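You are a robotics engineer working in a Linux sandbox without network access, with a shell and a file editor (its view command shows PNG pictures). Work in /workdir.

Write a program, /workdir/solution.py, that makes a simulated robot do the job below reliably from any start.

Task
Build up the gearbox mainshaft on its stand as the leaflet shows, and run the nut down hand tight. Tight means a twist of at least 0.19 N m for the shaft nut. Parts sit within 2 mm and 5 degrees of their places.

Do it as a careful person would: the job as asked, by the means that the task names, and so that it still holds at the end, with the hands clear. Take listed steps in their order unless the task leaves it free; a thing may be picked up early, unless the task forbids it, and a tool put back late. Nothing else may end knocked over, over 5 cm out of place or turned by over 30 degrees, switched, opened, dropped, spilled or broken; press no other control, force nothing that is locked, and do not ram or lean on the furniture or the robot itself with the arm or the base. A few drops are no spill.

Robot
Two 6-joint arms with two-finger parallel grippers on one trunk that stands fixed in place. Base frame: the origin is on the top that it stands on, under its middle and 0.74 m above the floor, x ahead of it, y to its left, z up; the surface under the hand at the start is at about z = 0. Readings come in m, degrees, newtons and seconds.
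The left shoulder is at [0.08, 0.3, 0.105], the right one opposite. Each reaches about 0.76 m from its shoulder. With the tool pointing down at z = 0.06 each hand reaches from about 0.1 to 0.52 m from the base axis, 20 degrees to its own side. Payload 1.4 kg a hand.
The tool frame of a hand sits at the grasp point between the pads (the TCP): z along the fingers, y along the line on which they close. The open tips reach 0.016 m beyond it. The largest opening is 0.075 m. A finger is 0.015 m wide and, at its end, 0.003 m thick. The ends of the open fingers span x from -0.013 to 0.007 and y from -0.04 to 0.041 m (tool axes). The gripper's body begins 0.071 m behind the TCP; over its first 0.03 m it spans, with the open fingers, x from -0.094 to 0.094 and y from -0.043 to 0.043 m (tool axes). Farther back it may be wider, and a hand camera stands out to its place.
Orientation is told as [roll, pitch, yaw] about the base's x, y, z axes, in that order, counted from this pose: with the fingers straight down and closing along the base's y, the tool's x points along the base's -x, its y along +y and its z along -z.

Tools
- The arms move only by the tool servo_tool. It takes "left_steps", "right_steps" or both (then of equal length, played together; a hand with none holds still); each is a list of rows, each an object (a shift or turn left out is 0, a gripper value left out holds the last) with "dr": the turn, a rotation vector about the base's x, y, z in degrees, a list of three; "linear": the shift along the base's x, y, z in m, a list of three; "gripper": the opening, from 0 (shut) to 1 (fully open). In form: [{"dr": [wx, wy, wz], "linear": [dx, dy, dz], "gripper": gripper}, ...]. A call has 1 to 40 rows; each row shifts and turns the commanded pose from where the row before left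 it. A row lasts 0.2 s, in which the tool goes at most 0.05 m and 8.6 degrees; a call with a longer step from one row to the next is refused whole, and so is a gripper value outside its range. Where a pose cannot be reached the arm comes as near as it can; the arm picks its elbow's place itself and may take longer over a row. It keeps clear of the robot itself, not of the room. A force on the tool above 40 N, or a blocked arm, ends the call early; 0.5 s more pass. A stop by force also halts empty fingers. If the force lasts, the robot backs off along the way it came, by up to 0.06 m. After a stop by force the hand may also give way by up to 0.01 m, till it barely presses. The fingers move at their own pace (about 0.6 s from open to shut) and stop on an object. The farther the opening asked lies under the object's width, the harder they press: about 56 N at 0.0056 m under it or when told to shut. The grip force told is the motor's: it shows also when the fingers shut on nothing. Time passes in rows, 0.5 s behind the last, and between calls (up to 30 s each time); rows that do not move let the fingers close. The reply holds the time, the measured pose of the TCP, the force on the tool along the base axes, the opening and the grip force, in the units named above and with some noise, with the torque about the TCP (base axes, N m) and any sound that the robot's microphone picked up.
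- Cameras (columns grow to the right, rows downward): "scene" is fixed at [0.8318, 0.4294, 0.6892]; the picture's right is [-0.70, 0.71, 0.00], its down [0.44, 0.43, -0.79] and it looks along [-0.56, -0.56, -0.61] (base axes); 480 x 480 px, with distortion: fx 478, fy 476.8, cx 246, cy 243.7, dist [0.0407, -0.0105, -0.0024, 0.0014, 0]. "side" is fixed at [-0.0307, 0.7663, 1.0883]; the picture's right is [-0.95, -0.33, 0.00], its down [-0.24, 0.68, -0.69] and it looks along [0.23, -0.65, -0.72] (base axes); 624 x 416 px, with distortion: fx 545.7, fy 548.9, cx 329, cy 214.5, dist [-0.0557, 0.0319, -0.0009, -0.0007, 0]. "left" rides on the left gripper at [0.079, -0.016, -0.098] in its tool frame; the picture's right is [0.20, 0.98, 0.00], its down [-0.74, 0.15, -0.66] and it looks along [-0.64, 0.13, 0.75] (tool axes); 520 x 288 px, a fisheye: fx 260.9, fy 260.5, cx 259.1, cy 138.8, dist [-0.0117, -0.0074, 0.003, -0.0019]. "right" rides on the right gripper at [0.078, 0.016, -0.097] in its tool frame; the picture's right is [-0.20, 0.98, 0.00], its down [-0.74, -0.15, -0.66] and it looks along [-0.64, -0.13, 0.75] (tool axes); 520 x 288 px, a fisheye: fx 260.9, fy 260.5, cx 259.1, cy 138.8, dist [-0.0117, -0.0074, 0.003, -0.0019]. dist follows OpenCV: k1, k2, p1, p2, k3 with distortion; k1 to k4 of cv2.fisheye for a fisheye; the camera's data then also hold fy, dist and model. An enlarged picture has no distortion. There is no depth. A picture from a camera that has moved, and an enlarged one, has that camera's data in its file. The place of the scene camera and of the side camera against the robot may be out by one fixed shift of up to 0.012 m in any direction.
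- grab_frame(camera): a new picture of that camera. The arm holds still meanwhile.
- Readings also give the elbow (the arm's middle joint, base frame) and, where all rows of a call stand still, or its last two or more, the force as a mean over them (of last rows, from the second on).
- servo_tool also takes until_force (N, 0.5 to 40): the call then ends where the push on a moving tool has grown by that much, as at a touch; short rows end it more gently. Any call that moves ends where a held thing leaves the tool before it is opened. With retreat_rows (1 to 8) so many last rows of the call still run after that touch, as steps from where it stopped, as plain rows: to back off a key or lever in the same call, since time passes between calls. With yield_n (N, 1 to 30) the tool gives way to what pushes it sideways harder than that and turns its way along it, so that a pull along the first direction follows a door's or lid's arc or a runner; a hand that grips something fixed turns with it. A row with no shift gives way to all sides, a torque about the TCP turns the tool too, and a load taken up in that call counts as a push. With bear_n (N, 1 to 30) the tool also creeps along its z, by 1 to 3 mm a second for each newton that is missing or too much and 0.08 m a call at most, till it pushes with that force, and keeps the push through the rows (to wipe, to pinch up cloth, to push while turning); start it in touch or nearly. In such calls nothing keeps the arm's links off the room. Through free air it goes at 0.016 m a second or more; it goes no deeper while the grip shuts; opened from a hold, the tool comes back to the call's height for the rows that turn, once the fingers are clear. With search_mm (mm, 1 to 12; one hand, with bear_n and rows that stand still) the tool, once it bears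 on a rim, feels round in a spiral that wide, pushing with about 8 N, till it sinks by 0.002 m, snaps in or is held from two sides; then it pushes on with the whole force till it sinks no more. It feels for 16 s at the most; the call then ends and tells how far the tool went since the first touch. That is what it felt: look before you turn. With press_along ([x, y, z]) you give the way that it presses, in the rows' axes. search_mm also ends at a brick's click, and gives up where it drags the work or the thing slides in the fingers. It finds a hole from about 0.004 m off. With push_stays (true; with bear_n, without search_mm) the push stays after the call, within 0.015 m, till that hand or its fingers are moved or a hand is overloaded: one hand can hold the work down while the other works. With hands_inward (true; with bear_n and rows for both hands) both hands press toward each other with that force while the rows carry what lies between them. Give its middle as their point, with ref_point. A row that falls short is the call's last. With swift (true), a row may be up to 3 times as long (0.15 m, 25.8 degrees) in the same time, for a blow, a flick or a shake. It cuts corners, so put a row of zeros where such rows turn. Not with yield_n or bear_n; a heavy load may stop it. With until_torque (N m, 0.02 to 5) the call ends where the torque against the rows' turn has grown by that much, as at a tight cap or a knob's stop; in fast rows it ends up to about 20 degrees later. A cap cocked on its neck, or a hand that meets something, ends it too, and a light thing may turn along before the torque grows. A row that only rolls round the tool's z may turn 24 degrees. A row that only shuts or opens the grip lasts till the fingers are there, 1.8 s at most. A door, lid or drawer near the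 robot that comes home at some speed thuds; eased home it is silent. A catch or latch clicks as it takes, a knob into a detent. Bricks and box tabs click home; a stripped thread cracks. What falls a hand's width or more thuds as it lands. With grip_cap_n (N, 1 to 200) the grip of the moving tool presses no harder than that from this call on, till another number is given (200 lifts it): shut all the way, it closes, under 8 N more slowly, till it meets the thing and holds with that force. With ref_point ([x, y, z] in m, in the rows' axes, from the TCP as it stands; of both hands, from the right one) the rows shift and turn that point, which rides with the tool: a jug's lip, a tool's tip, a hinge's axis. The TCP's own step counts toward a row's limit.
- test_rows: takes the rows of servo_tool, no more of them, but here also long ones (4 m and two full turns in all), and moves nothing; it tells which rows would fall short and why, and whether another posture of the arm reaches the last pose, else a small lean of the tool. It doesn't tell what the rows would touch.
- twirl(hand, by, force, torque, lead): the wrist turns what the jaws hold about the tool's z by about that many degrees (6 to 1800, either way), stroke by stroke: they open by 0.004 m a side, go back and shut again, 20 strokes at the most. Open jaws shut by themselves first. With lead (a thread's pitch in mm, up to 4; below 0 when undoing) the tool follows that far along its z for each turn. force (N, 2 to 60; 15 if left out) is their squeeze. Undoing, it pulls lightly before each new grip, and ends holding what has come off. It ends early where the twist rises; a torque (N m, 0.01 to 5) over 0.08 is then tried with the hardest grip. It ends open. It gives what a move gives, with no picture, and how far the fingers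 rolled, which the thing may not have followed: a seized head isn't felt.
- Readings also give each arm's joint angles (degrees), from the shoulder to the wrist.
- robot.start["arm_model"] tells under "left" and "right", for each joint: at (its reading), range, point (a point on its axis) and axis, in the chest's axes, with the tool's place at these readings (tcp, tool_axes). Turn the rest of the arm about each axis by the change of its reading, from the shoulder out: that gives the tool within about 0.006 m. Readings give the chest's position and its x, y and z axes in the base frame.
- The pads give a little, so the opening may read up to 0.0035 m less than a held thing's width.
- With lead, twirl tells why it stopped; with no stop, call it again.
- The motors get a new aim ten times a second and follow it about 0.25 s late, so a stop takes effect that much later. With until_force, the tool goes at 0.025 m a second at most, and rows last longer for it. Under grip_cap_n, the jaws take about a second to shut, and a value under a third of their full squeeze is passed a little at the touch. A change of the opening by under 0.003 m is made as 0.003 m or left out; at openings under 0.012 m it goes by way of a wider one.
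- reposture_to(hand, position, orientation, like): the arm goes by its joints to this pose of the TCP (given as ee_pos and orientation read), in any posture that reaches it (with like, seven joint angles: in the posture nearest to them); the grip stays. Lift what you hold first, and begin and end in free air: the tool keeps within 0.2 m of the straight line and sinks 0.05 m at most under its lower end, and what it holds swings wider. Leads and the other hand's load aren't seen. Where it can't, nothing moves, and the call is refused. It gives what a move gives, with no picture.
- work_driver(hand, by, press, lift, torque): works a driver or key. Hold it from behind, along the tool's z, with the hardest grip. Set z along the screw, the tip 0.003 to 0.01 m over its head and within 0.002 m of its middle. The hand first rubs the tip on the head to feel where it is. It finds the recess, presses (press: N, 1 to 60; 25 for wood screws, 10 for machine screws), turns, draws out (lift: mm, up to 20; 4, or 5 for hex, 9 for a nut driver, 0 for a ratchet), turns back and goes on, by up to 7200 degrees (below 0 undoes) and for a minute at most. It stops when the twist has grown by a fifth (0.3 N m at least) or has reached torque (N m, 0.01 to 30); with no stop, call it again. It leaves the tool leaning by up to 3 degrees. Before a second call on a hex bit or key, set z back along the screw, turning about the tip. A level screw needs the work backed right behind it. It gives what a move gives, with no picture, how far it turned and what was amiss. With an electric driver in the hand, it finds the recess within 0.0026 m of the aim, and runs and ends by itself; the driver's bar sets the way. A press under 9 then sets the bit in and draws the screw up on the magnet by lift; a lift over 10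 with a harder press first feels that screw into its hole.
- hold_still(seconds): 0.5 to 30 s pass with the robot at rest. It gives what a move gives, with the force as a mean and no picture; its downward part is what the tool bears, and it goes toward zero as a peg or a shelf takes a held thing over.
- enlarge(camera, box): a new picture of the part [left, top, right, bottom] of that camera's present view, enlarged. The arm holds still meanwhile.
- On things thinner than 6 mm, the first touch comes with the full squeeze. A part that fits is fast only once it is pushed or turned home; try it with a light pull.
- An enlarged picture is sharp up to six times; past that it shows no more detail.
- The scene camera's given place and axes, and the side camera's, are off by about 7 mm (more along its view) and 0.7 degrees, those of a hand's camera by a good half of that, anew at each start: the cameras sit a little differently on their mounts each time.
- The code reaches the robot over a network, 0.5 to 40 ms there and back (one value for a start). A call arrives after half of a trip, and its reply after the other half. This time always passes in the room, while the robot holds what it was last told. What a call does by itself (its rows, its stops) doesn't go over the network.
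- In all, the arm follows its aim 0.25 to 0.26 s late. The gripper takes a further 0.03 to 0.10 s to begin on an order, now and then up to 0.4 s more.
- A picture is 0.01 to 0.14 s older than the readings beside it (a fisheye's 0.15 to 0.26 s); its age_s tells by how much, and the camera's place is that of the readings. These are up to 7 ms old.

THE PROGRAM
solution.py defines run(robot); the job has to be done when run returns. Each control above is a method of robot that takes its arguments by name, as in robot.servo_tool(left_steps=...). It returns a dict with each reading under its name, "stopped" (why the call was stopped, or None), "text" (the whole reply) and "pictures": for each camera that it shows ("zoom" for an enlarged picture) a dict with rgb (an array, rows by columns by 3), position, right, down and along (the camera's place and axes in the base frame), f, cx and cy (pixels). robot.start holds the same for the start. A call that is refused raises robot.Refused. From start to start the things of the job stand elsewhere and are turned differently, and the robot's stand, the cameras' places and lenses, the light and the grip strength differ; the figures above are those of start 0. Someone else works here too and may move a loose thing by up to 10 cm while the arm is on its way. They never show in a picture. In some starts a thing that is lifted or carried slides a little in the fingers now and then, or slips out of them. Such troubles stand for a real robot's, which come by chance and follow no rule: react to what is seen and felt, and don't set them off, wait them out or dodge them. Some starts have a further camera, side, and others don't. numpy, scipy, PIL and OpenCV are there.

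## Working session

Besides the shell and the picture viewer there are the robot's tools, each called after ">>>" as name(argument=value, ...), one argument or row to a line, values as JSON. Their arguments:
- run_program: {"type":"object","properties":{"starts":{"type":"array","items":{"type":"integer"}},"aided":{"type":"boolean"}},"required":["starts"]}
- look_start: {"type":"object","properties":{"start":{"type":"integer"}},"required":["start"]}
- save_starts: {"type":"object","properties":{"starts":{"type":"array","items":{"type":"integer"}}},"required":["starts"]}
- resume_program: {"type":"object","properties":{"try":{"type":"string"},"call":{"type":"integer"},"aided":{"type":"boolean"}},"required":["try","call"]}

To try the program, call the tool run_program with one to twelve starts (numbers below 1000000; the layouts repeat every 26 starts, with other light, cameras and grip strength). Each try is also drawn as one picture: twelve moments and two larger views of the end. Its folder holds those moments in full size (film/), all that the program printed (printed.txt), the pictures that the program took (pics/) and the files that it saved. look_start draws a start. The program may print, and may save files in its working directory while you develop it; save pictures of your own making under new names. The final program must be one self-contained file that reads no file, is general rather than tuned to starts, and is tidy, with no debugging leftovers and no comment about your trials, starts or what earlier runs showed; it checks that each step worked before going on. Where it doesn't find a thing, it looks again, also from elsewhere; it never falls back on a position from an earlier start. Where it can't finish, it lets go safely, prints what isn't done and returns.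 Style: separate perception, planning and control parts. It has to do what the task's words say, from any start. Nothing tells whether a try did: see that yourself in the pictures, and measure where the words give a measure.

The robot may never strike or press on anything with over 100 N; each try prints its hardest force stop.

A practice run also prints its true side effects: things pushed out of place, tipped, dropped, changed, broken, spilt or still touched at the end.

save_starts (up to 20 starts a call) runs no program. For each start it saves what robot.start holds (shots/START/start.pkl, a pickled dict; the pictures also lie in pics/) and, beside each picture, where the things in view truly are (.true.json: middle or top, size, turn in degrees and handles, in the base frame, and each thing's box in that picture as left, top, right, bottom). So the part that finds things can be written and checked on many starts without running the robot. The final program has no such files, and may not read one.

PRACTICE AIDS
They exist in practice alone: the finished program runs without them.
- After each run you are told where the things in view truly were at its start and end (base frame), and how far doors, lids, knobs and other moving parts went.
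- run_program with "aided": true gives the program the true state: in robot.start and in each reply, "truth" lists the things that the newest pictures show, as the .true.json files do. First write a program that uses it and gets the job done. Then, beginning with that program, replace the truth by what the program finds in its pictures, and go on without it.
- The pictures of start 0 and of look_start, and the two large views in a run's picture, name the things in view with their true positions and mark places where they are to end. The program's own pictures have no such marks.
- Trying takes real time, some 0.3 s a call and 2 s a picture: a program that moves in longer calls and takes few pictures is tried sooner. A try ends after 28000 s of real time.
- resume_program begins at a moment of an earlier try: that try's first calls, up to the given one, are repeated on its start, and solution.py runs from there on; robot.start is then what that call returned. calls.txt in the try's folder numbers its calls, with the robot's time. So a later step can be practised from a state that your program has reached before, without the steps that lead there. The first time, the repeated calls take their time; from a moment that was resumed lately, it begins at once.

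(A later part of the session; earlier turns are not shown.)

```bash
cd /workdir && cat src/a_head.py src/c_shape.py
```

```text
"""Build up the gearbox mainshaft on its stand and run the nut down hand tight."""
import copy
import itertools
from contextlib import suppress
from dataclasses import dataclass, replace
from functools import cached_property, lru_cache

import cv2
import numpy as np
from scipy.optimize import linear_sum_assignment
from scipy.spatial import ConvexHull
from scipy.spatial.transform import Rotation

MM = 0.001
DEG = np.pi / 180
UP = np.array([0.0, 0.0, 1.0])
HANDS = ("left", "right")


class Trouble(Exception):
    """A step did not work, and may be tried again."""


class Changed(Exception):
    """Things are not where they were when a step was planned."""


class Hopeless(Exception):
    """The job cannot go on."""


# ======================================================================================
# Geometry
# ======================================================================================
def unit(v):
    v = np.asarray(v, float)
    return v / np.maximum(np.linalg.norm(v, axis=-1, keepdims=True), 1e-12)


def turn(vector):
    """The rotation matrix of a rotation vector."""
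    return Rotation.from_rotvec(vector).as_matrix()


def turn_vector(matrix):
    return Rotation.from_matrix(matrix).as_rotvec()


def swing(a, b):
    """The shortest rotation vector that takes direction a to direction b."""
    axis = np.cross(a, b)
    return unit(axis) * np.arctan2(np.linalg.norm(axis), np.dot(a, b))


def wrap(angle, period=2 * np.pi):
    return (angle + period / 2) % period - period / 2


def heading(angle):
    return np.array([np.cos(angle), np.sin(angle), 0.0])


class Pose:
    """A rigid placement: rotation R, then shift p."""

    def __init__(self, p=(0, 0, 0), R=None):
        self.p = np.array(p, float)
        self.R = np.eye(3) if R is None else np.array(R, float)

    def __matmul__(self, other):
        return Pose(self.p + self.R @ other.p, self.R @ other.R)

    def __call__(self, points):
        return np.asarray(points, float) @ self.R.T + self.p

    @property
    def inv(self):
        return Pose(-self.R.T @ self.p, self.R.T)

    @property
    def axis(self):
        return self.R[:, 2]

    @property
    def yaw(self):
        return np.arctan2(self.R[1, 0] - self.R[0, 1], self.R[0, 0] + self.R[1, 1])

    def moved(self, step):
        """Shifted by step[:3] and turned about its own origin by step[3:], in the outer axes."""
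        return Pose(self.p + step[:3], turn(step[3:]) @ self.R)

    def shifted(self, shift):
        return Pose(self.p + shift, self.R)

    def spun(self, angle):
        """Turned about its own z."""
        return Pose(self.p, self.R @ turn(UP * angle))

    def minus(self, other):
        """The step that moves other onto this pose."""
        return np.r_[self.p - other.p, turn_vector(self.R @ other.R.T)]


def tilt_of(pose):
    return np.arccos(np.clip(pose.axis[2], -1, 1))


def spread(shift, angle):
    """The covariance of a pose from its standard deviations in mm and degrees, one or three of each."""
    return np.diag(np.r_[np.ones(3) * shift * MM, np.ones(3) * angle * DEG] ** 2)


def turned_spread(covariance, R):
    both = np.kron(np.eye(2), R)
    return both @ covariance @ both.T
# ======================================================================================
# Perception: models of the things
# ======================================================================================
class Shape:
    """The edges of a thing, given in mm about its own z.

    profiles: the sections (r, z) of its turned bodies; hulls: the corners of its other, convex pieces;
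    rings: circular edges (r, z); walls: cones (r0, z0, r1, z1) that show an outline;
    lines: straight edges (from, to); symmetry: how often the straight edges repeat in one turn.
    """
    CELL, BORDER = 0.25 * MM, 2 * MM

    def __init__(self, profiles=(), rings=(), walls=(), lines=(), hulls=(), symmetry=0, spacing=1.5):
        self.profiles, self.hulls = [np.array(p, float) for p in profiles], [np.array(h, float) for h in hulls]
        self.rings, self.walls, self.lines = np.reshape(rings, (-1, 2)), np.reshape(walls, (-1, 4)), np.reshape(lines, (-1, 2, 3))
        self.symmetry, self.spacing = symmetry, spacing
        self.radius, self.height = np.vstack(self.profiles + [(0, 0)]).max(0) * MM

    def __add__(self, other):
        return Shape(self.profiles + other.profiles, np.vstack([self.rings, other.rings]), np.vstack([self.walls, other.walls]),
                     np.vstack([self.lines, other.lines]), self.hulls + other.hulls, max(self.symmetry, other.symmetry), self.spacing)

    def placed(self, z=0.0, spin=0.0, way=1):
        """Raised by z mm and turned; with way -1 it is first turned over."""
        R = turn(UP * spin) @ np.diag([1, way, way])
        return Shape([p * (1, way) + (0, z) for p in self.profiles], self.rings * (1, way) + (0, z),
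                     self.walls * (1, way, 1, way) + (0, z, 0, z), self.lines @ R.T + UP * z,
                     [h @ R.T + UP * z for h in self.hulls], self.symmetry, self.spacing)

    @cached_property
    def turned_over(self):
        return self.placed(self.height / MM, way=-1)

    @cached_property
    def smooth(self):
        """Without the edges that depend on how it is turned."""
        return Shape(self.profiles, self.rings, self.walls, spacing=self.spacing)

    @cached_property
    def blunt(self):
        """As it looks from afar: with circles for its toothed rims."""
        ends = self.lines[abs(self.lines[:, 0, 2] - self.lines[:, 1, 2]) < 0.01].reshape(-1, 3)
        rims = [(np.hypot(*ends[ends[:, 2] == z, :2].T).mean(), z) for z in set(ends[:, 2])]
        return Shape(self.profiles, [*self.rings, *rims], self.walls, spacing=self.spacing)

    @cached_property
    def straight(self):
        """Only the edges that depend on how it is turned."""
        return Shape(self.profiles, lines=self.lines, hulls=self.hulls, spacing=self.spacing)

    @cached_property
    def corners(self):
        """The corners (r, z) of its section, teeth and all."""
        ends = self.lines.reshape(-1, 3)
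        return np.vstack(self.profiles + [np.c_[np.hypot(ends[:, 0], ends[:, 1]), ends[:, 2]]]) * MM

    @cached_property
    def waist(self):
        """The height of the middle of its widest part."""
        r, z = self.corners.T
        return (z[r > r.max() - MM].min() + z[r > r.max() - MM].max()) / 2

    def span(self, pose):
        """The heights of its lowest and of its highest point at this pose."""
        r, z = self.corners.T
        aside, along = r * np.hypot(*pose.axis[:2]), pose.p[2] + z * pose.axis[2]
        return (along - aside).min(), (along + aside).max()

    @cached_property
    def planes(self):
        return [ConvexHull(corners * MM).equations for corners in self.hulls]

    @cached_property
    def depth(self):
        """How far each cell of the section lies inside the turned bodies."""
        cells = np.zeros((int((self.height + 2 * self.BORDER) / self.CELL), int((self.radius + self.BORDER) / self.CELL)), np.uint8)
        for profile in self.profiles:
            cv2.fillPoly(cells, [np.round((profile * MM + (0, self.BORDER)) / self.CELL * 16).astype(np.int32)], 1, shift=4)
        return (cv2.distanceTransform(cells, cv2.DIST_L2, 3) - cv2.distanceTransform(1 - cells, cv2.DIST_L2, 3)) * self.CELL

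    @cached_property
    def samples(self):
        """Points and tangents along the fixed edges, and (r, z, slope, side) along the walls."""
        points, tangents, rows = [np.zeros((0, 3))], [np.zeros((0, 3))], []
        for r, z in self.rings:
            a = np.linspace(0, 2 * np.pi, 8 * int(r * 0.8 / self.spacing + 1), endpoint=False)
            points.append(np.c_[r * np.cos(a), r * np.sin(a), z + 0 * a])
            tangents.append(np.c_[-np.sin(a), np.cos(a), 0 * a])
        for a, b in self.lines:
            n = int(np.linalg.norm(b - a) / self.spacing + 0.7) or 1
            points.append(a + (np.arange(n)[:, None] + 0.5) / n * (b - a))
            tangents.append(np.tile(unit(b - a), (n, 1)))
        for r0, z0, r1, z1 in self.walls:
            n = int(abs(z1 - z0) / self.spacing * 1.5 + 0.7) or 1
            for t in (np.arange(n) + 0.5) / n:
                rows += [((r0 + t * (r1 - r0)) * MM, (z0 + t * (z1 - z0)) * MM, (r1 - r0) / (z1 - z0), s) for s in (1, -1)]
        return np.vstack(points) * MM, np.vstack(tangents), np.reshape(rows, (-1, 4))

    def edges(self, eye):
        """Points and tangents of all edges and outlines for a camera at eye (own axes)."""
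        points, tangents, walls = self.samples
        if self.symmetry > 6:
            crowded = (abs(tangents[:, 2]) > 0.5) & (abs((unit(points[:, :2]) * unit(eye[:2] - points[:, :2])).sum(1)) < 0.45)
            points, tangents = points[~crowded], tangents[~crowded]
        r, z, slope, side = walls.T
        cosine = (r + slope * (eye[2] - z)) / max(np.hypot(eye[0], eye[1]), 1e-6)
        a = np.arctan2(eye[1], eye[0]) + side * np.arccos(np.clip(cosine, -1, 1))
        return (np.vstack([points, np.c_[r * np.cos(a), r * np.sin(a), z]]),
                np.vstack([tangents, unit(np.c_[slope * np.cos(a), slope * np.sin(a), 1 + 0 * a])]))

    def hides(self, points, eye, margin=-0.6 * MM):
        """Which points (own axes) lie behind the thing, grown by the margin, seen from eye."""
        hidden = np.zeros(len(points), bool)
        for planes in self.planes:
            here, there = points @ planes[:, :3].T + planes[:, 3] - margin, planes[:, :3] @ eye + planes[:, 3] - margin
            crossing = here / np.where(abs(here - there) < 1e-12, 1e-12, here - there)
            hidden |= np.where(there < here, crossing, 0).max(1).clip(0) < np.where(there >= here, crossing, 1).min(1).clip(None, 1)
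        if not self.radius:
            return hidden
        way = unit(eye - points)
        flat = np.maximum((way[:, :2] ** 2).sum(1), 1e-9)
        nearest = -(points[:, :2] * way[:, :2]).sum(1) / flat
        half = np.sqrt(np.maximum(nearest ** 2 + ((self.radius + margin) ** 2 - (points[:, :2] ** 2).sum(1)) / flat, 0))
        levels = (np.array([[-margin], [self.height + margin]]) - points[:, 2]) / np.where(abs(way[:, 2]) < 1e-9, 1e-9, way[:, 2])
        first = np.maximum(np.maximum(nearest - half, levels.min(0)), 0)
        last = np.minimum(np.minimum(nearest + half, levels.max(0)), np.linalg.norm(eye - points, axis=1))
        near = np.flatnonzero(last > first)
        t = first[near, None] + (last - first)[near, None] * np.linspace(0.01, 0.99, 36)
        x, y, z = (points[near, k, None] + t * way[near, k, None] for k in range(3))
        rows = np.clip((z + self.BORDER) / self.CELL + 0.5, 0, self.depth.shape[0] - 1).astype(int)
        columns = np.clip(np.hypot(x, y) / self.CELL + 0.5, 0, self.depth.shape[1] - 1).astype(int)
        hidden[near] |= (self.depth[rows, columns] > -margin).any(1)
        return hidden


def polar(r, angle, z):
    return (r * np.cos(angle), r * np.sin(angle), z)


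def repeated(count, *strokes):
    """Straight edges (r, angle in pitches, z to the same), repeated evenly round z."""
    pitch = 2 * np.pi / count
    return [(polar(r0, (k + a0) * pitch, z0), polar(r1, (k + a1) * pitch, z1))
            for k in range(count) for r0, a0, z0, r1, a1, z1 in strokes]


def teeth(count, root, tip, z, phase=0.0, foot=0.41, top=0.11):
    """The flanks and tips of a toothed rim in the plane z."""
    return repeated(count, (root, phase - foot, z, tip, phase - top, z), (root, phase + foot, z, tip, phase + top, z),
                    (tip, phase - top, z, tip, phase + top, z))


def splines(count, r, half, low, high, phase=0.0):
    """The long edges of splines whose faces at radius r are twice half a pitch's share wide."""
    return repeated(count, *[(r, phase + s * half, low, r, phase + s * half, high) for s in (1, -1)])


def cuboid(x, y, z):
    """The corners of a box from its three ranges."""
    return list(itertools.product(x, y, z))


def rectangle(x, y, z, inset=0.04):
    corners = np.array([(x, y, z), (-x, y, z), (-x, -y, z), (x, -y, z)])
    return [(a + (b - a) * inset, b + (a - b) * inset) for a, b in zip(corners, np.roll(corners, 1, 0))]


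def bush(radius, height, bore, inner=1.0, outer=0.6, rings=(), walls=None, groove=(), **more):
    """A chamfered ring."""
    side = [(radius, outer), *groove, (radius, height - outer), (radius - outer, height)]
    hole = [(bore + inner, height), (bore, height - inner), (bore, inner)]
    return Shape([[(bore + inner, 0), (radius - outer, 0)] + side + hole], side + hole + list(rings),
                 [(radius, 1, radius, height - 1)] if walls is None else walls, **more)


def needle_cage(radius, height, bore):
    cage = radius - 0.45
    walls = [(cage, 0.7, cage, 3.5), (radius - 0.05, 5, radius - 0.05, height - 5), (cage, height - 3.5, cage, height - 0.7)]
    return bush(cage, height, bore, walls=walls)


def synchro_ring():
    wall = [(21.5, 0), (24.35, 0), (24.35, 2.5), (22.6, 2.5), (22.6, 7), (22.1, 7.5), (20.5, 7.5), (20.5, 1)]
    return Shape([wall], wall[:1] + wall[3:], [(22.6, 3, 22.6, 6.5)], teeth(36, 24.35, 26, 0) + teeth(36, 24.35, 26, 2.5), symmetry=36)


def gear(radius, width, bore, count, twist):
    """A helical gear with its dog ring and its cone on top."""
    height, root = width + 12, radius - 4
    cone = [(20.35, width + 4), (20.1, height - 1.2), (19, height), (bore + 1.25, height), (bore, height - 1.25), (bore, 1.25), (bore + 1.25, 0)]
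    lines = teeth(count, root, radius, 0) + teeth(count, root, radius, width, twist)
    lines += repeated(count, *[(radius, s + twist * a, width * a, radius, s + twist * b, width * b)
                               for s in (0.11, -0.11) for a, b in ((0.1, 0.5), (0.5, 0.9))])
    return Shape([cone + [(root + 1, 0), (root + 1, width), (25, width), (25, width + 4)]], cone,
                 [(20.35, width + 4.5, 20.1, height - 1.5)], lines, symmetry=count, spacing=2)


def synchro_hub():
    lines = splines(18, 25.2, 0.2, 2, 13.5) + splines(18, 23, 0.22, 2, 13.5) + repeated(18, (25.2, -0.2, 1.8, 25.2, 0.2, 1.8))
    return bush(22.95, 16, 12.65, walls=(), lines=lines, symmetry=18)


def selector_sleeve():
    groove = [(30, 8.5), (27.8, 8.5), (27.8, 15.5), (30, 15.5)]
    lines = splines(18, 23.3, 0.2, 2, 22) + repeated(18, *[(23.3, s, 22.1, 25.4, s * 0.92, 22.1) for s in (0.2, -0.2)])
    return bush(30, 24, 25.4, 0.7, groove=groove, walls=[(30, 1, 30, 8.5), (30, 15.5, 30, 23)], lines=lines, symmetry=18, spacing=2)


def shaft_nut():
    corner = 17.3
    lines = repeated(6, (corner, 0, 16, corner, 1, 16), (corner, 0, 2.5, corner, 1, 2.5), (corner, 0, 3.5, corner, 0, 15))
    return Shape([[(8.85, 0), (17.5, 0), (17.5, 2.5), (14.8, 2.5), (14.8, 16), (8.85, 16)]], [(17.5, 0.2), (17.5, 2.5), (8.85, 16)], (),
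                 lines, [[polar(corner, k * np.pi / 3, z) for k in range(6) for z in (2.5, 16)]], symmetry=6)


def stand_shape():
    """The plate, its boss and the bare shaft."""
    body = [(0, 0), (28.25, 0), (28.25, 30.3), (27, 31.5), (11.5, 31.5), (11.5, 44), (19, 44), (19, 50), (12.5, 50), (12.5, 81), (11.5, 83),
            (11.5, 98), (10, 99), (10, 144), (8.5, 147), (8.5, 154), (7, 154), (7, 158), (5, 160), (0, 160)]
    rings = [(28.25, 10), (27.9, 30.1), (11.5, 30.5), (19, 44), (19, 50), (12.5, 50), (12.5, 81), (7, 158), (5, 160)]
    walls = [(28.25, 12, 28.25, 28), (11.5, 32, 11.5, 44), (19, 45, 19, 49), (12.45, 51, 12.45, 80), (9.95, 100, 9.95, 143.5),
             (8.5, 149, 8.5, 153), (6.95, 155, 6.95, 157.7)]
    return Shape([body], rings, walls, rectangle(58.9, 58.9, 10) + rectangle(60, 60, 1), [cuboid((-60, 60), (-60, 60), (0, 10))], 4, 2)


@lru_cache(maxsize=64)
def finger_shape(opening):
    """The two fingers and the gripper's body in the tool's axes."""
    lines, hulls = [], [cuboid((-92, 6), (-48, 48), (-110, -66))]
    for side in (1, -1):
        def at(x, y, z):
            return np.array([x, side * (y + opening / MM / 2), z])
        heel, back, toe = at(-6.82, -0.28, 12.71), at(-43.98, 1.58, -30), at(6.15, -0.28, 13.6)
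        tip, knee, root = at(6.15, 2.18, 15.5), at(6.19, 7.24, -13.3), at(6.35, 18.28, -40)
        for a, b, first, last in ((heel, back, 0.05, 1), (tip, knee, 0.08, 0.92), (knee, root, 0.08, 1), (heel, toe, 0.2, 0.8)):
            lines.append((a + (b - a) * first, a + (b - a) * last))
        lines.append((at(6.15, 0.3, 13.6), at(6.15, 2.2, 13.6)))
        waist = [knee, at(6.2, -0.3, -13.3), at(-29.5, 0.8, -13.3), at(-29.5, 5, -13.3)]
        hulls.append(waist + [heel, toe, tip, at(-6.82, 2.2, 13)])
        hulls.append(waist + [at(6.5, 30, -68), at(6.5, -0.3, -68), at(-77, 3, -68), at(-77, 25, -68)])
    return Shape(lines=lines, hulls=hulls, spacing=1.0)


@dataclass(eq=False)
class Kind:
    """A part: its width between the pads, and the heights of its underside on the shaft (seat) and of the fingertips over it (tips)."""
    name: str
    shape: Shape
    width: float
    seat: float
    tips: float
    rest: float = 0.0

    @property
    def height(self):
        return self.shape.height

    @property
    def reversible(self):
        """Whether it is the same either way up."""
        return self not in (LARGE_GEAR, SMALL_GEAR, NUT, *RINGS)

    def middle(self, pose):
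        return pose(UP * self.height / 2)

    def turned_over(self, pose):
        return pose @ Pose(UP * self.height, turn((np.pi, 0, 0)))

    @property
    def least_match(self):
        """How well it has to match a picture to count as seen; the black parts show fewer of their edges."""
        return 0.21 if self in (LARGE_CAGE, HUB, SMALL_CAGE) else 0.32


RIB_TOP = 16 * MM
SHAFT_TOP = 160 * MM
STAND = stand_shape()
PEDESTAL = Shape([[(0, 0), (52, 0), (52, 60), (40, 160), (0, 160)]])
LEAFLET_FOOT, LEAFLET_SLOPE = np.array([0, -0.0965, 0]), np.array([0, 0.484, 0.875])
LEAFLET = Shape(hulls=[[(x, y, z) for x in (-210, 210) for y, z in ((-96.5, 0), (51, 267), (100, 0))]])
SHAFT_SPLINES = Shape(STAND.profiles, lines=splines(6, 12.4, 0.217, 84.5, 96, 0.5))
KINDS = WASHER, LARGE_CAGE, LARGE_GEAR, LOWER_RING, HUB, SLEEVE, UPPER_RING, SMALL_CAGE, SMALL_GEAR, SPACER, BEARING, NUT = (
    Kind("thrust washer", bush(21, 5, 12.65), 42 * MM, 50 * MM, -4 * MM, RIB_TOP),
    Kind("large needle bearing", needle_cage(16, 28, 12.65), 32 * MM, 55 * MM, 16 * MM),
    Kind("large gear", gear(34, 16, 16.15, 30, 1.0), 67.5 * MM, 55 * MM, 3 * MM),
    Kind("lower synchro ring", synchro_ring(), 52 * MM, 75 * MM, -3.5 * MM, RIB_TOP),
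    Kind("synchro hub", synchro_hub(), 50 * MM, 83 * MM, 2.5 * MM),
    Kind("selector sleeve", selector_sleeve(), 60 * MM, 77.5 * MM, 3.5 * MM),
    Kind("upper synchro ring", synchro_ring().turned_over, 52 * MM, 99 * MM, 1 * MM, RIB_TOP),
    Kind("small needle bearing", needle_cage(14, 26, 10.15), 28 * MM, 99 * MM, 10 * MM),
    Kind("small gear", gear(29, 14, 14.15, 25, 0.87).turned_over, 57.5 * MM, 99 * MM, 9 * MM),
    Kind("spacer", bush(18, 12, 10.15), 36 * MM, 125 * MM, 2.2 * MM),
    Kind("ball bearing", bush(23.5, 14, 10.15, rings=[(14.05, 14), (19.75, 14)]), 47 * MM, 137 * MM, 2.5 * MM),
    Kind("shaft nut", shaft_nut(), 33 * MM, 151.4 * MM, 7 * MM))
RINGS, CAGES = (LOWER_RING, UPPER_RING), (LARGE_CAGE, SMALL_CAGE)
NUT_FLATS = 30 * DEG
HUB_BORE = Shape(HUB.shape.profiles, spacing=1, lines=splines(6, 10.45, 0.217, 2.5, 13, 0.5) + repeated(
    6, *[(10.45, 0.283, z, 10.45, 0.717, z) for z in (2, 13.5)], (10.45, 0.283, 13.5, 12.5, 0.316, 13.5), (10.45, 0.717, 13.5, 12.5, 0.684, 13.5)))
```

```bash
cd /workdir && cat src/f_find.py src/g_eyes.py
```

```text
# ======================================================================================
# Perception: finding things whose places are unknown
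# ======================================================================================
GOOD_MATCH, FAIR_MATCH = 0.3, 0.23
BOARD_PITCH = 85 * MM


def covered(view, points, blockers=(), margin=3 * MM):
    """Which points (base frame) are outside the picture or behind the fingers or the blockers."""
    camera = view.camera()
    local = camera.inv(points.reshape(-1, 3))
    hidden = ~view.inside(view.pixels(local)) | (local[:, 2] < 0.4 * np.linalg.norm(local, axis=1))
    for shape, place in view.blockers + [(shape, camera.inv @ pose) for shape, pose in blockers]:
        rest = np.flatnonzero(~hidden)
        hidden[rest] = shape.hides(place.inv(local[rest]), place.inv.p, margin)
    return hidden.reshape(points.shape[:-1])


def top_view(view, height, cell, blockers=(), reach=0.6):
    """The picture laid onto a level plane: the cells' colours, their places, and which of them are seen."""
    camera = view.camera()

    def grid(low, high, step):
        x, y = np.meshgrid(np.arange(low[0], high[0], step), np.arange(low[1], high[1], step), indexing="ij")
        return np.stack([x, y, np.full(x.shape, height)], -1)

    coarse = grid((-0.06, -0.75), (0.78, 0.75), 6 * MM)
    seen = ~covered(view, coarse, blockers) & (np.linalg.norm(coarse - camera.p, axis=-1) < reach)
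    if not seen.any():
        return np.zeros((1, 1, 3), np.float32), coarse[:1, :1], seen[:1, :1]
    places = grid(coarse[seen].min(0), coarse[seen].max(0) + cell, cell)
    index = np.round((places - coarse[0, 0]) / (6 * MM)).astype(int)
    seen = seen[index[..., 0].clip(0, seen.shape[0] - 1), index[..., 1].clip(0, seen.shape[1] - 1)]
    return cv2.remap(view.rgb, view.project(places).astype(np.float32), None, cv2.INTER_LINEAR).astype(np.float32), places, seen


def peaks(scores, apart, least):
    """The cells that are highest within so many cells, best first."""
    found = np.argwhere((scores >= cv2.dilate(scores, np.ones((2 * apart + 1,) * 2, np.uint8))) & (scores > least))
    return [tuple(cell) for cell in found[np.argsort(-scores[tuple(found.T)])]]


def level_edges(view, blockers, reach, height, cell):
    """The edges of the picture laid onto a level plane: their strengths up to 1, the same times the cosine and the sine
    of twice their direction, and the cells' places."""
    colours, places, seen = top_view(view, height, cell, blockers, reach)
    r, g, b = cv2.split(cv2.GaussianBlur(np.log(colours + 12), (0, 0), 0.9))
    dx, dy = (cv2.Scharr(cv2.merge([(r + g + b) / 3, r - b, r + b - 2 * g]), -1, *order, scale=1 / 32) for order in ((1, 0), (0, 1)))
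    scale = seen / ((dx * dx + dy * dy).sum(2) + 0.025 ** 2)
    return *((field.sum(2) * scale).astype(np.float32) for field in (dx * dx + dy * dy, dx * dx - dy * dy, 2 * dx * dy)), places


def busy_spots(view, blockers, reach, radius, height=0.016, cell=1.5 * MM):
    """Where the picture shows edges of all directions within this radius, as a part does however it lies; likeliest first."""
    *fields, places = level_edges(view, blockers, reach, height, cell)
    strength, cosine, sine = (cv2.GaussianBlur(field, (0, 0), 0.65 * radius / cell) for field in fields)
    return [places[cell] for cell in peaks(strength - np.hypot(cosine, sine), 14, 0.3)]


def round_spots(view, blockers, reach, height=0.018, cell=1.5 * MM):
    """Where the picture shows level circles round one middle, as a part's top does; the places are at this height."""
    _, *field, places = level_edges(view, blockers, reach, height, cell)
    y, x = np.mgrid[-26:27, -26:27] * cell
    radii, rings = np.arange(9, 36, 1.5) * MM, []
    for radius in radii:
        ring = np.exp(-0.5 * ((np.hypot(x, y) - radius) / (0.6 * cell)) ** 2)
        kernels = [(wave(2 * np.arctan2(y, x)) * ring / ring.sum()).astype(np.float32) for wave in (np.cos, np.sin)]
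        rings.append(sum(cv2.filter2D(f, -1, kernel, borderType=cv2.BORDER_CONSTANT) for f, kernel in zip(field, kernels)))
    scores = np.max([rings[k] + np.max(rings[k + 2:k + 13], 0) for k in range(13)], 0) / 2
    return [places[cell] for cell in peaks(scores, 22, 0.55)]


def blue_spots(view, cell=5 * MM):
    """Where the picture shows a blue patch of the size of the stand's plate, likeliest first."""
    colours, places, seen = top_view(view, 0.01, cell, reach=0.85)
    blue = (colours[..., 2] > 1.3 * colours[..., 0] + 4) & seen
    r = np.hypot(*np.mgrid[-22:23, -22:23]) * cell
    plate, around = ((r > low) & (r < high) for low, high in ((0.02, 0.06), (0.088, 0.108)))
    scores = cv2.filter2D(blue.astype(np.float32), -1, plate / plate.sum() - around / around.sum(), borderType=cv2.BORDER_CONSTANT)
    return [places[cell] * (1, 1, 0) for cell in peaks(scores, 14, 0.3)[:3]]


def paper_mask(view):
    """1 where the picture shows white paper, -1 where it does not, and 0 on the fingers."""
    colours, _, seen = top_view(view, 0, 8 * MM, reach=0.45)
    wood = np.median(colours[seen], 0)
    white = (cv2.GaussianBlur(view.rgb, (0, 0), 1) > wood * (0.75, 0.9, 1.55)).all(-1).astype(np.uint8)
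    mask = cv2.morphologyEx(white, cv2.MORPH_CLOSE, np.ones((11, 11), np.uint8)) * np.float32(2) - 1
    for shape, place in view.blockers:
        for corners in shape.hulls:
            cv2.fillConvexPoly(mask, cv2.convexHull(view.pixels(place(corners * MM)).astype(np.int32)), 0)
    return cv2.GaussianBlur(mask, (0, 0), 1.5)


def find_leaflet(views):
    """The pose of the leaflet's wedge that best explains the paper and the edges in these pictures, and the share of paper that it explains."""
    def face(across, up):
        return np.array([LEAFLET_FOOT + LEAFLET_SLOPE * u + (a, 0, 0) for a in across for u in up])

    def best(score, xs, ys, yaws):
        middles = np.array(list(itertools.product(xs, ys, [0.0])))
        scores = np.array([score(middles[:, None], turn(UP * yaw)) for yaw in yaws])
        k, j = np.unravel_index(scores.argmax(), scores.shape)
        return Pose(middles[j], turn(UP * yaws[k]))

    wide, tall = np.linspace(-0.195, 0.195, 9), np.linspace(0.02, 0.29, 6)
    inner = np.array([point for point in face(wide, tall) if point[0] < 0.1 or point[2] > 0.1])
    outer = np.vstack([face((-0.225, 0.225), tall), face(wide, [0.32]), face(wide, [0]) - (0, 0.015, 0)])
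    points, signs = np.vstack([inner, outer]), np.r_[np.ones(len(inner)), -np.ones(len(outer))]
    pictures = [(view, view.camera().inv, paper_mask(view)) for view in views]

    def votes(middles, R):
        return np.hstack([cv2.remap(mask, view.pixels(local(middles + points @ R.T)).astype(np.float32), None, cv2.INTER_LINEAR) * signs
                          for view, local, mask in pictures])

    rough = best(lambda *pose: votes(*pose).sum(1), np.arange(0.36, 0.8, 0.02), np.arange(-0.5, 0.5, 0.02), np.arange(-160, -19, 5) * DEG)
    rim = np.vstack([face(wide, (0, 0.305)), face((-0.21, 0.21), tall)])
    along = np.array([(1, 0, 0)] * 2 * len(wide) + [LEAFLET_SLOPE] * 2 * len(tall))
    normals = [unit((view.project(rough(rim + 1e-3 * along)) - view.project(rough(rim)))[:, ::-1] * (1, -1)) for view in views]

    def edges(middles, R):
        total = 0.5 * votes(middles, R).sum(1)
        for (view, local, mask), normal in zip(pictures, normals):
            pixels = view.pixels(local(middles + rim @ R.T)).astype(np.float32)
            c = view.contrast(pixels, normal, 1.6) * (cv2.remap(abs(mask), pixels, None, cv2.INTER_NEAREST) > 0)
            total += (2 * c / (c + 4)).sum(1)
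        return total

    near = np.arange(-0.04, 0.041, 0.004)
    pose = best(edges, rough.p[0] + near, rough.p[1] + near, rough.yaw + np.arange(-10, 11) * DEG)
    cast = votes(pose.p[None, None], pose.R)
    return pose, cast.sum() / (abs(cast).sum() + 20)


@dataclass(eq=False)
class Sighting:
    """A thing on the bench: for each kind of part, the pose that it would have and how well it would match."""
    place: np.ndarray
    poses: dict
    matches: dict

    @property
    def kind(self):
        return max(self.matches, key=self.matches.get)

    @property
    def lead(self):
        """By how much the best match beats the next one, and chance."""
        second, best = sorted([0.26, *self.matches.values()])[-2:]
        return best - second if best > 0.26 else second - best

    @property
    def clear(self):
        return self.lead > 0.08


def identify(view, place, rests, blockers=(), stray=None):
    """Try kinds of part on the spot at this place; rests tells for each how high its underside would lie. A stray may lie anyhow."""
    camera, sighting = view.camera(), Sighting(place, {}, {})
    way = place - camera.p
    blockers = view.blockers + [(shape, camera.inv @ pose) for shape, pose in blockers]
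    doubt = spread(2.5, 0.8)
    doubt[:3, :3] += np.outer(way, way) * 0.009 ** 2
    for kind, rest in rests.items():
        prior = Pose(place + way * (rest + kind.height - place[2]) / way[2] - UP * kind.height)
        fit = locate(view, kind.shape, camera.inv @ prior, turned_spread(doubt, camera.R.T), blockers, False)
        ray = camera.R @ fit.pose.p
        sighting.poses[kind] = Pose(camera.p + ray * (rest - camera.p[2]) / ray[2], turn(UP * (camera @ fit.pose).yaw))
        sighting.matches[kind] = fit.score
    if stray:
        pose, match = tumbled(view, stray, place, blockers)
        if match > sighting.matches[stray] + (-0.03 if tilt_of(pose) > 4 * DEG else 0.06):
            sighting.poses[stray], sighting.matches[stray] = pose, match
    return sighting


def tumbled(view, kind, place, blockers):
    """Try a part in all attitudes on the spot at this place; its best pose, and the match. Edge on, any straight edge would match."""
    camera, shape = view.camera(), kind.shape
    way = place - camera.p
    small = view.reduced(view.focal[0] * shape.radius / np.linalg.norm(way) / 26)
    doubt = spread(2, 7)
    doubt[:3, :3] += np.outer(way, way) * (7 * MM / way[2]) ** 2
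    doubt = turned_spread(doubt, camera.R.T)

    def facing(pose):
        return abs(pose.axis @ unit(kind.middle(pose))) > 0.25

    def merit(fit):
        return facing(fit.pose) * fit.score * fit.count / (fit.count + 30)

    def lying(k):
        pose = Pose(R=Rotation.from_euler("yz", (np.arccos(1 - k / 120), 2.4 * k)).as_matrix())
        middle = place + way * (kind.middle(pose)[2] - shape.span(pose)[0] + 2 * MM - place[2]) / way[2]
        return camera.inv @ pose.shifted(middle - kind.middle(pose))

    finals = [Fit(lying(0), np.zeros((6, 6)), 0.0, 0)]
    for half in [range(0, 125)] + [range(116, 241)] * (not kind.reversible):
        starts = [start for pose in filter(facing, map(lying, half))
                  for start in coarse_places(small, shape.blunt, pose, 0.018 * small.focal[0] / np.linalg.norm(way), blockers, 1)]
        fits = [refine(small, shape.blunt, pose, pose, doubt, blockers, (4, 3, 2, 2)) for _, pose in sorted(starts, key=lambda start: -start[0])[:16]]
        finals += [locate(view, shape, fit.pose, doubt / 4, blockers, False) for fit in sorted(fits, key=merit, reverse=True)[:3]]
    best = max(finals, key=merit)
    return camera @ best.pose, merit(best)


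def assign(sightings, kinds):
    """For each kind that is found, the sighting that is it."""
    matches = np.array([[sighting.matches.get(kind, 0) for sighting in sightings] for kind in kinds]).reshape(len(kinds), -1)
    rows, columns = linear_sum_assignment(np.maximum(matches, GOOD_MATCH), maximize=True)
    return {kinds[k]: sightings[j] for k, j in zip(rows, columns) if matches[k, j] > GOOD_MATCH}


def board_pose(washer, middle, upper):
    """The board's pose from the places of its three parts, one of which may have been taken off."""
    pairs = [(washer, upper, -1, 1), (washer, middle, -1, 0), (middle, upper, 0, 1)]
    a, b, i, j = min(pairs, key=lambda pair: max(abs(np.linalg.norm(pair[1] - pair[0]) - BOARD_PITCH * (pair[3] - pair[2])), 8 * MM))
    along = unit((b - a) * (1, 1, 0))
    return Pose(((a + b) / 2 - along * BOARD_PITCH * (i + j) / 2) * (1, 1, 0), turn(UP * np.arctan2(along[1], along[0])))
# ======================================================================================
# Perception: looking and measuring
# ======================================================================================
def outline(pose, radius, low, high):
    """Points round an upright cylinder about a pose."""
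    return pose([polar(radius, a, z) for a in np.arange(8) * np.pi / 4 for z in (low, high)])


def stand_outline(stand):
    return np.vstack([outline(stand, 0.085, 0, 0.01), stand([UP * SHAFT_TOP])])


class Eyes:
    """Takes pictures with the hands' cameras, measures things in them, and keeps the calibration up to date."""

    def __init__(self, rig, arms, calibration):
        self.rig, self.arms, self.calibration = rig, arms, calibration
        self.lenses = {hand: rig.call("grab_frame", camera=hand)["pictures"][hand] for hand in HANDS}
        self.mounts = {hand: camera_mount(hand) for hand in HANDS}
        self.held_matches = {}

    def preview(self, hand, tool):
        """What the camera would cover from this pose of the tool."""
        mount = self.mounts[hand]
        return View(self.lenses[hand], lambda: tool @ mount, [(finger_shape(FULL_OPENING), mount.inv)])

    def picture(self, hand, box=None):
        if box is None:
            picture = self.rig.call("grab_frame", camera=hand)["pictures"][hand]
        else:
            picture = self.rig.call("enlarge", camera=hand, box=[int(round(edge)) for edge in box])["pictures"]["zoom"]
        joints, mount = self.arms[hand].joints, self.mounts[hand]
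        return View(picture, lambda x=None: self.calibration.tool(hand, joints, x) @ mount, [(finger_shape(self.arms[hand].width), mount.inv)])

    def close_up(self, hand, points, border=8):
        """An enlarged picture of these points."""
        lens = self.preview(hand, self.arms[hand].pose)
        pixels = lens.project(points)
        low, high = (np.clip(corner, 0, lens.size) for corner in (pixels.min(0) - border, pixels.max(0) + border))
        half = np.clip((high - low).max() / 2, 36, lens.size.min() / 2)
        middle = np.clip((low + high) / 2, half, lens.size - half)
        return self.picture(hand, [*(middle - half), *(middle + half)])

    def find_mount(self, hand):
        """Tell from the fingers how the camera sits on the hand; returns how well they matched."""
        view = self.picture(hand, (130, 50, 390, 288))
        fit = locate(view, finger_shape(self.arms[hand].width), camera_mount(hand).inv, spread(np.array([3, 3, 4.5]), 0.3))
        if fit.score > 0.5:
            self.mounts[hand] = fit.pose.inv
        return fit.score

    def find_stand(self, hand, view, known):
        """Try the blue patches in a picture till one is the stand; known tells whether it has been found before."""
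        for place in blue_spots(view):
            close = self.close_up(hand, stand_outline(Pose(place)), 16)
            camera = close.camera()
            doubt = spread(12, 2.5)
            doubt[:3, :3] += np.outer(place - camera.p, place - camera.p) * 0.08 ** 2
            fit = locate(close, STAND, camera.inv @ Pose(place), turned_spread(doubt, camera.R.T), close.blockers, False)
            if fit.score > 1.3 * GOOD_MATCH and fit.count > 200:
                if not known:
                    self.calibration.guess_stand(camera @ fit.pose)
                fit.pose = fit.pose.spun(np.round((self.calibration.stand().yaw - (camera @ fit.pose).yaw) / (np.pi / 2)) * np.pi / 2)
                self.learn(close, fit, self.calibration.stand, np.zeros((6, 6)))
                return True
        return False

    def measure(self, view, shape, place, doubt, blockers=(), spin_known=False):
        """Fit a thing expected at place(state), give or take the doubt."""
        camera = view.camera()
        prior = camera.inv @ place(None)
        doubt = doubt + Calibration.NOISE + self.calibration.doubt(lambda x: (view.camera(x) @ prior).minus(place(x)))
        blockers = view.blockers + [(other, camera.inv @ pose) for other, pose in blockers]
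        return locate(view, shape, prior, turned_spread(doubt, camera.R.T), blockers, spin_known)

    def learn(self, view, fit, place, doubt):
        """Improve the calibration by a fit of a thing that is at place(state), give or take the doubt."""
        noise = turned_spread(np.linalg.inv(fit.information + np.linalg.inv(spread(100, 30))), view.camera().R)
        return self.calibration.update(lambda x: (view.camera(x) @ fit.pose).minus(place(x)), noise + Calibration.NOISE + doubt)

    def loose_part(self, view, kind, pose, doubt, blockers=()):
        """The pose of a part that lies flat near this pose, as seen from where the camera is believed to be, and the match."""
        fit = self.measure(view, kind.shape, lambda x: pose, spread(np.array([doubt / MM, doubt / MM, 0.3]), 0.15), blockers)
        if fit.score > GOOD_MATCH:
            seen = view.camera() @ fit.pose
            self.learn(view, fit, lambda x: Pose((*seen.p[:2], pose.p[2]), turn(UP * seen.yaw)), spread(np.array([100, 100, 0.3]), np.array([0.2, 0.2, 30])))
        return view.camera() @ fit.pose, fit.score

    def askew_part(self, view, kind, pose, doubt):
        """The same for a part that does not lie flat."""
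        fit = self.measure(view, kind.shape, lambda x: pose, spread(max(doubt / MM, 2.5), 3))
        return view.camera() @ fit.pose, fit.score

    def stand(self, view, stack, blockers=()):
        """The pose of the stand with what is on it, as seen from where the camera is believed to be, and the match."""
        fit = self.measure(view, stack, self.calibration.stand, spread(1.2, 0.2), blockers, True)
        if fit.score < 1.5 * GOOD_MATCH:
            wider = self.measure(view, stack, self.calibration.stand, spread(4, 0.7), blockers, True)
            fit = wider if wider.score > max(fit.score + 0.03, GOOD_MATCH) else fit
        if fit.score > GOOD_MATCH:
            self.learn(view, fit, self.calibration.stand, np.zeros((6, 6)))
        return view.camera() @ fit.pose if fit.score > FAIR_MATCH else self.calibration.stand(), fit.score

    def held_part(self, view, hand, kind, hold, blockers=()):
        """A part's pose in the tool's axes, and the match; it is expected at hold, and sought farther off if it does not match there."""
        mount, camera = self.mounts[hand], view.camera()
        blockers = view.blockers + [(other, camera.inv @ pose) for other, pose in blockers]

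        def near(pose, shift, tilt):
            doubt = turned_spread(spread(np.array([shift, 0.7, shift]), np.array([1.0, tilt, 1.0])), mount.R.T)
            return locate(view, kind.shape, mount.inv @ pose, doubt, blockers, False)

        fit = near(hold, 2.5, 3)
        if fit.score < 0.85 * self.held_matches.get(kind, 0.6):
            fit = max([fit] + [near(hold.moved(np.array([0, 0, 0, 0, a, 0]) * DEG), 5, 6) for a in (0, -10, 10, -20, 20)], key=lambda fit: fit.score)
        self.held_matches[kind] = fit.score
        return mount @ fit.pose, fit.score

    def part_on_shaft(self, view, kind, stand, stack):
        """A part's pose in the stand's axes, at whatever height it sits, and the match."""
        stand = view.camera().inv @ stand
        blockers, small = view.blockers + [(stack, stand)], view.reduced(view.size.max() / 420)
        poses = [stand @ Pose(UP * z) for z in np.arange(kind.seat - 3 * MM, SHAFT_TOP + 3 * MM, 1.2 * MM)]
        scores = np.array([edge_sum(small, kind.shape.smooth, pose, blockers, 1.6) for pose in poses])
        peaks = [k for k in np.argsort(-scores) if scores[k] == scores[max(k - 1, 0):k + 2].max()][:4]

        def best(starts, aside, tilt):
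            doubt = turned_spread(spread(np.array([aside, aside, 1.5]), tilt), stand.R)
            return [locate(view, kind.shape, pose, doubt, blockers, False) for pose in starts]

        fits, loose = best([poses[k] for k in peaks], 0.7, 1.5), kind in (*RINGS, SLEEVE)
        if loose and max(fit.score for fit in fits) < 1.3 * kind.least_match:
            fits += best([poses[k] for k in {4, 7, 10, 13, *peaks}], 3.5, 5)
        fit = max(fits, key=lambda fit: fit.score * fit.count / (fit.count + 60))
        pose, play = stand.inv @ fit.pose, 0 if loose else 3 * MM
        ray = pose(UP * kind.height / 2) - stand.inv.p
        return pose.shifted(-ray * np.clip(pose.p[:2] @ unit(ray[:2]), -play, play) / np.linalg.norm(ray[:2])), fit.score


def best_phase(view, shape, pose, angles, blockers=()):
    """Of the pose turned by each angle, the one at which these edges match best, and by how much it leads."""
    local = view.camera().inv
    blockers = view.blockers + [(other, local @ place) for other, place in blockers]
    scores = np.array([refine(view, shape, local @ pose.spun(a), local @ pose.spun(a), spread(0.15, 0.2), blockers, (3,)).score for a in angles])
    return pose.spun(angles[scores.argmax()]), np.diff(np.sort(scores))[-1]
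```

```bash
cd /workdir && sed -n 1,260p src/i_plan.py
```

```text
# ======================================================================================
# Planning: what is on the bench, and how to take each part and bring it to the shaft
# ======================================================================================
TIP_DROP = 16.5 * MM
PAD_MIDDLE = 8.5 * MM
JOINT_SPARE = 5 * DEG
LIFT = 35 * MM
RELAY_COST = 2.0
SWEEP_SPARE = 6 * DEG
STANDOFF = 25 * MM
PUSHES = {LARGE_CAGE: 31, SMALL_CAGE: 31, BEARING: 31}
LIGHT_PUSH = 13
LEAFLET_PLANES = [(1, 0, 0, 0.21), (-1, 0, 0, 0.21), (0, 1, 0, 0.1), (0, 0, 1, 0.267), (0, -0.875, 0.484, 0.0844)]
UNSEEN_BACK = np.array([(-0.875, 0, 0.484, -0.32), (0, 0, 1, 0.267)])


def slab(x, y, top):
    return [(1, 0, 0, x), (-1, 0, 0, x), (0, 1, 0, y), (0, -1, 0, y), (0, 0, 1, top)]


class Part:
    """What is known of a part: the pose of its underside on the bench and how far that may be off, or its level on the
    shaft and the pose at which it was last seen there."""

    def __init__(self, kind):
        self.kind, self.fitted, self.failed = kind, False, []
        self.pose = self.doubt = self.level = self.seen = self.last_place = None

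    def lies_at(self, pose, doubt):
        self.lose()
        self.pose, self.doubt = pose, doubt
        self.last_place = self.kind.middle(pose) * (1, 1, 0) if self.askew else pose.p

    def lose(self):
        self.pose = self.level = self.seen = None

    def dislike(self, hand, facing, lean):
        """The cost of a grasp for being like those that have failed."""
        return sum(np.exp(-(wrap(facing - grasp.facing) ** 2 + 4 * (lean - grasp.lean) ** 2) / 0.1) for grasp in self.failed if grasp.hand == hand)

    @property
    def askew(self):
        """Whether it has fallen so that it does not lie flat, the right way up, on the bench or on the board."""
        return tilt_of(self.pose) > 1e-4

    @property
    def cylinder(self):
        """The upright cylinder (x, y, radius, top) that holds it."""
        shape = self.kind.shape
        return *self.last_place[:2], np.hypot(shape.radius, shape.height / 2 * np.sin(tilt_of(self.pose))), shape.span(self.pose)[1]

    @property
    def home(self):
        return self.seen is not None and is_home(self.kind, self.seen)


def is_home(kind, pose):
    """Whether a part at this pose on the stand sits in its place."""
    return abs(pose.p[2] - kind.seat) < 1.4 * MM and np.hypot(*pose.p[:2]) < 1.5 * MM and pose.axis[2] > np.cos(3.5 * DEG)


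class Bench:
    """All that is known of the things."""

    def __init__(self, calibration):
        self.calibration = calibration
        self.parts = {kind: Part(kind) for kind in KINDS}
        self.leaflet = self.board = None
        self.stack, self.stand_found, self.unseen = STAND, False, SHAFT_TOP
        self.spline_votes = 0.0

    @property
    def stand(self):
        return self.calibration.stand()

    def loose(self):
        return [part for part in self.parts.values() if part.pose is not None]

    def unfitted(self):
        return [kind for kind, part in self.parts.items() if not part.fitted]

    def explains(self, place):
        """Whether a spot at this place belongs to a part that is known to lie there."""
        return any(np.linalg.norm((part.last_place - place)[:2]) < part.kind.shape.radius + 0.012 for part in self.loose())

    def fit(self, part):
        part.fitted, part.level = True, part.kind.seat
        self.stack = self.stack + part.kind.shape.placed(part.kind.seat / MM, part.seen.yaw)

    def blockers(self):
        """What may stand between a camera and a loose part."""
        posts = [(PEDESTAL, Pose(place)) for place in (arm_base("left"), arm_base("right"), np.zeros(3))]
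        return [(self.stack, self.stand)] + posts + [(LEAFLET, self.leaflet)] * bool(self.leaflet)

    def rest(self, kind, place):
        """How high a part's underside lies at this place."""
        if self.board is None:
            return kind.rest
        x, y, _ = abs(self.board.inv(place))
        return RIB_TOP if x < 0.125 and y < 0.025 else 0.01 if abs(self.stand.inv(place)[:2]).max() < 0.06 else 0.0

    def back_wall(self):
        """The wall runs along one side of the stand's plate, behind the leaflet and all parts."""
        way = heading(self.stand.yaw + np.round((self.leaflet.yaw + np.pi / 2 - self.stand.yaw) / (np.pi / 2)) * np.pi / 2)
        things = [self.leaflet((x, 0.09, 0)) @ way for x in (-0.21, 0.21)] + [part.pose.p @ way + 0.05 for part in self.loose()]
        return np.array([np.r_[-way, -max(things)]])

    def room(self, balls=(), without=None, shaft=True):
        x, y, _ = self.stand.p
        cylinders = [part.cylinder for part in self.loose() if part is not without]
        blocks = [block(self.leaflet, LEAFLET_PLANES), self.back_wall()] if self.leaflet else [UNSEEN_BACK]
        if self.stand_found:
            cylinders += [(x, y, 0.036, 0.033)]
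            blocks.append(block(self.stand, slab(0.06, 0.06, 0.015)))
        if self.stand_found and shaft:
            cylinders += [(x, y, 0.019, 0.05), (x, y, 0.012, SHAFT_TOP)]
            cylinders += [(x, y, kind.shape.radius, part.level + kind.height) for kind, part in self.parts.items() if part.level]
        if self.unseen:
            blocks.append(np.array([(0, 0, 1, self.unseen)]))
        if self.board:
            blocks += [block(self.board, slab(0.125, 0.033, 0.008)), block(self.board, slab(0.12, 0.008, RIB_TOP))]
        return Room(cylinders, np.vstack([MAST, np.reshape(balls, (-1, 4))]), blocks)


def other_hand(hand):
    return HANDS[hand == "left"]


def raised_pose(hand, inward, reach=0.2, height=0.21, lean=25, swerve=0):
    """A tool pose over the bench, so many degrees inward of straight ahead of the arm's base."""
    side = -MIRROR[hand][1] * DEG
    return Pose(arm_base(hand) + heading(-inward * side) * reach + UP * height, attitude(-(inward + swerve) * side, lean * DEG))


LOOKOUTS = [(inward, *rest) for inward in range(-100, 121, 20) for rest in (
    (0.2, 0.21, 25), (0.33, 0.2, 25), (0.3, 0.15, 5), (0.18, 0.11, 5), (0.2, 0.11, 0, 70), (0.2, 0.11, 0, -70))]
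BENCH_CELLS = np.array(list(itertools.product(np.arange(0.03, 0.72, 0.03), np.arange(-0.66, 0.67, 0.03), [0.018])))


def oversight(view, places, blockers):
    """How well a view shows parts at these places, from 0 to 1."""
    distance = np.linalg.norm(places - view.camera().p, axis=1)
    free = ~covered(view, places, blockers, 0.01) & view.inside(view.project(places), 0.035 * view.focal[0] / distance[:, None])
    return free * np.clip((0.56 - distance) / 0.25, 0, 0.95)


def tip_height(kind, place):
    """How far over a part's underside the fingertips take it; under it only where it is raised off the bench."""
    return kind.tips if place[2] > 0.012 else max(kind.tips, 0.3 * MM)


def pinch_pose(point, facing, lean):
    """The tool pose with the pads on both sides of this point, and the fingertips level with it."""
    return Pose(point + UP * TIP_DROP - heading(facing) * PAD_MIDDLE * np.sin(lean), attitude(facing, lean))


def grasp_pose(kind, place, facing, lean):
    """The tool pose that takes a part whose underside is at this place."""
    return pinch_pose(place + UP * tip_height(kind, place), facing, lean)


def taking_pose(kind, pose, grasp):
    """The tool pose that takes a part at this pose, as near as may be to a planned grasp."""
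    facing = grasp.facing
    if grasp.depth is None:
        return grasp_pose(kind, pose.p, facing + (kind is NUT) * wrap(pose.yaw + NUT_FLATS - facing, 60 * DEG), grasp.lean)
    if abs(pose.axis[2]) < 0.8:
        facing += wrap(np.arctan2(pose.axis[1], pose.axis[0]) - facing, np.pi)
    waist = pose(UP * kind.shape.waist)
    return pinch_pose(waist - UP * min(grasp.depth, waist[2] - 0.5 * MM), facing, grasp.lean)


def lean_of(hold):
    """How far a hand leans when the part in it is level."""
    return np.arctan2(-hold.axis[0], -hold.axis[2])


def righted_hold(kind, hold):
    """The hold, taken the way up that is nearer if either will do."""
    return kind.turned_over(hold) if kind.reversible and abs(lean_of(hold) - 10 * DEG) > np.pi / 2 else hold


def release_lean(kind, lean):
    """How a hand leans to set down a part that is level at this lean: so if it can, else near enough for the part to tip flat."""
    tipping = (25 if kind in CAGES else 55) * DEG
    return lean - np.clip(lean - np.clip(lean, -35 * DEG, 40 * DEG), -tipping, tipping)


def release_pose(hand, kind, hold, place, facing):
    """The tool pose that sets a held part down at this place, or brings it as low as the hand's body allows."""
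    tool = Pose(R=attitude(facing, release_lean(kind, lean_of(hold))))
    body = np.array([ball[1:] for ball in body_balls(hand, kind.width)[FINGER_BALLS:] if ball[0] == 6])
    lowest = min(kind.shape.span(tool @ hold)[0], (tool(body[:, :3])[:, 2] - body[:, 3]).min() - 6 * MM + place[2])
    return tool.shifted(place - kind.middle(tool @ hold) * (1, 1, 0) - UP * lowest)


def grasp_opening(kind, spare=0.016):
    return min(2 * kind.shape.radius + spare, FULL_OPENING)


def drawn_back(tool, top, more=0.0):
    """The tool pose back along the fingers from a grasp at which they are a little over this height, and so much more."""
    return tool.shifted(-tool.axis * ((top + TIP_DROP - tool.p[2] + 4 * MM) / -tool.axis[2] + more))


def lifted(tool):
    """Where a hand first takes a part: straight up, or back along the fingers if they lean toward the arm."""
    return tool.shifted(LIFT * (-tool.axis if tool.R[2, 0] > 0.1 else UP))


def stretch(hand, place):
    """The cost of working far from an arm's base, where it is least steady."""
    return 8 * max(0, np.linalg.norm(place - arm_base(hand)) - 0.36)


def load_balls(kind, hold):
    """Balls in the tool's axes that roughly fill a held part."""
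    size = max(kind.height / 2 + 2 * MM, kind.shape.radius / 3)
    rim = max(kind.shape.radius - size + 2 * MM, 0)
    return np.c_[hold([polar(rim * (k < 6), k * np.pi / 3, kind.height / 2) for k in range(7)]), np.full(7, size)]


def on_shaft(tool, hold, stand, height, spin=0.0):
    """The tool pose near this one that puts the held part on the shaft's axis, its underside at this height."""
    R = turn(stand.axis * spin) @ turn(swing(tool.R @ hold.axis, stand.axis)) @ tool.R
    return Pose(stand(UP * height) - R @ hold.p, R)


def lowest_height(hold):
    """How far down the shaft a held part can be brought before the gripper's body meets the shaft's end."""
    cosine = -hold.axis[2]
    return SHAFT_TOP + 3 * MM - (66 * MM + hold.p[2] - 7 * MM * np.sqrt(1 - cosine ** 2)) / cosine


def view_pose(hand, target, distance, elevation, facing, off_axis=28 * DEG):
    """The tool pose from which the camera sees the target so far from the line of the fingers."""
    R = attitude(facing, np.pi / 2 - elevation - off_axis)
    eye = target - distance * (heading(facing) * np.cos(elevation) - UP * np.sin(elevation))
    return Pose(eye - R @ camera_mount(hand).p, R)


@dataclass
class Grasp:
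    """How a hand takes a part; depth tells how far under its waist the fingertips go if it lies askew."""
    hand: str
    facing: float
    lean: float
    cost: float
    opening: float = FULL_OPENING
    depth: float = None


@dataclass
class Sweep:
    """The ways that a hand faces at the beginning and at the end of a stroke on the nut."""
    hand: str
    first: float
    last: float
    lean: float
    cost: float
```

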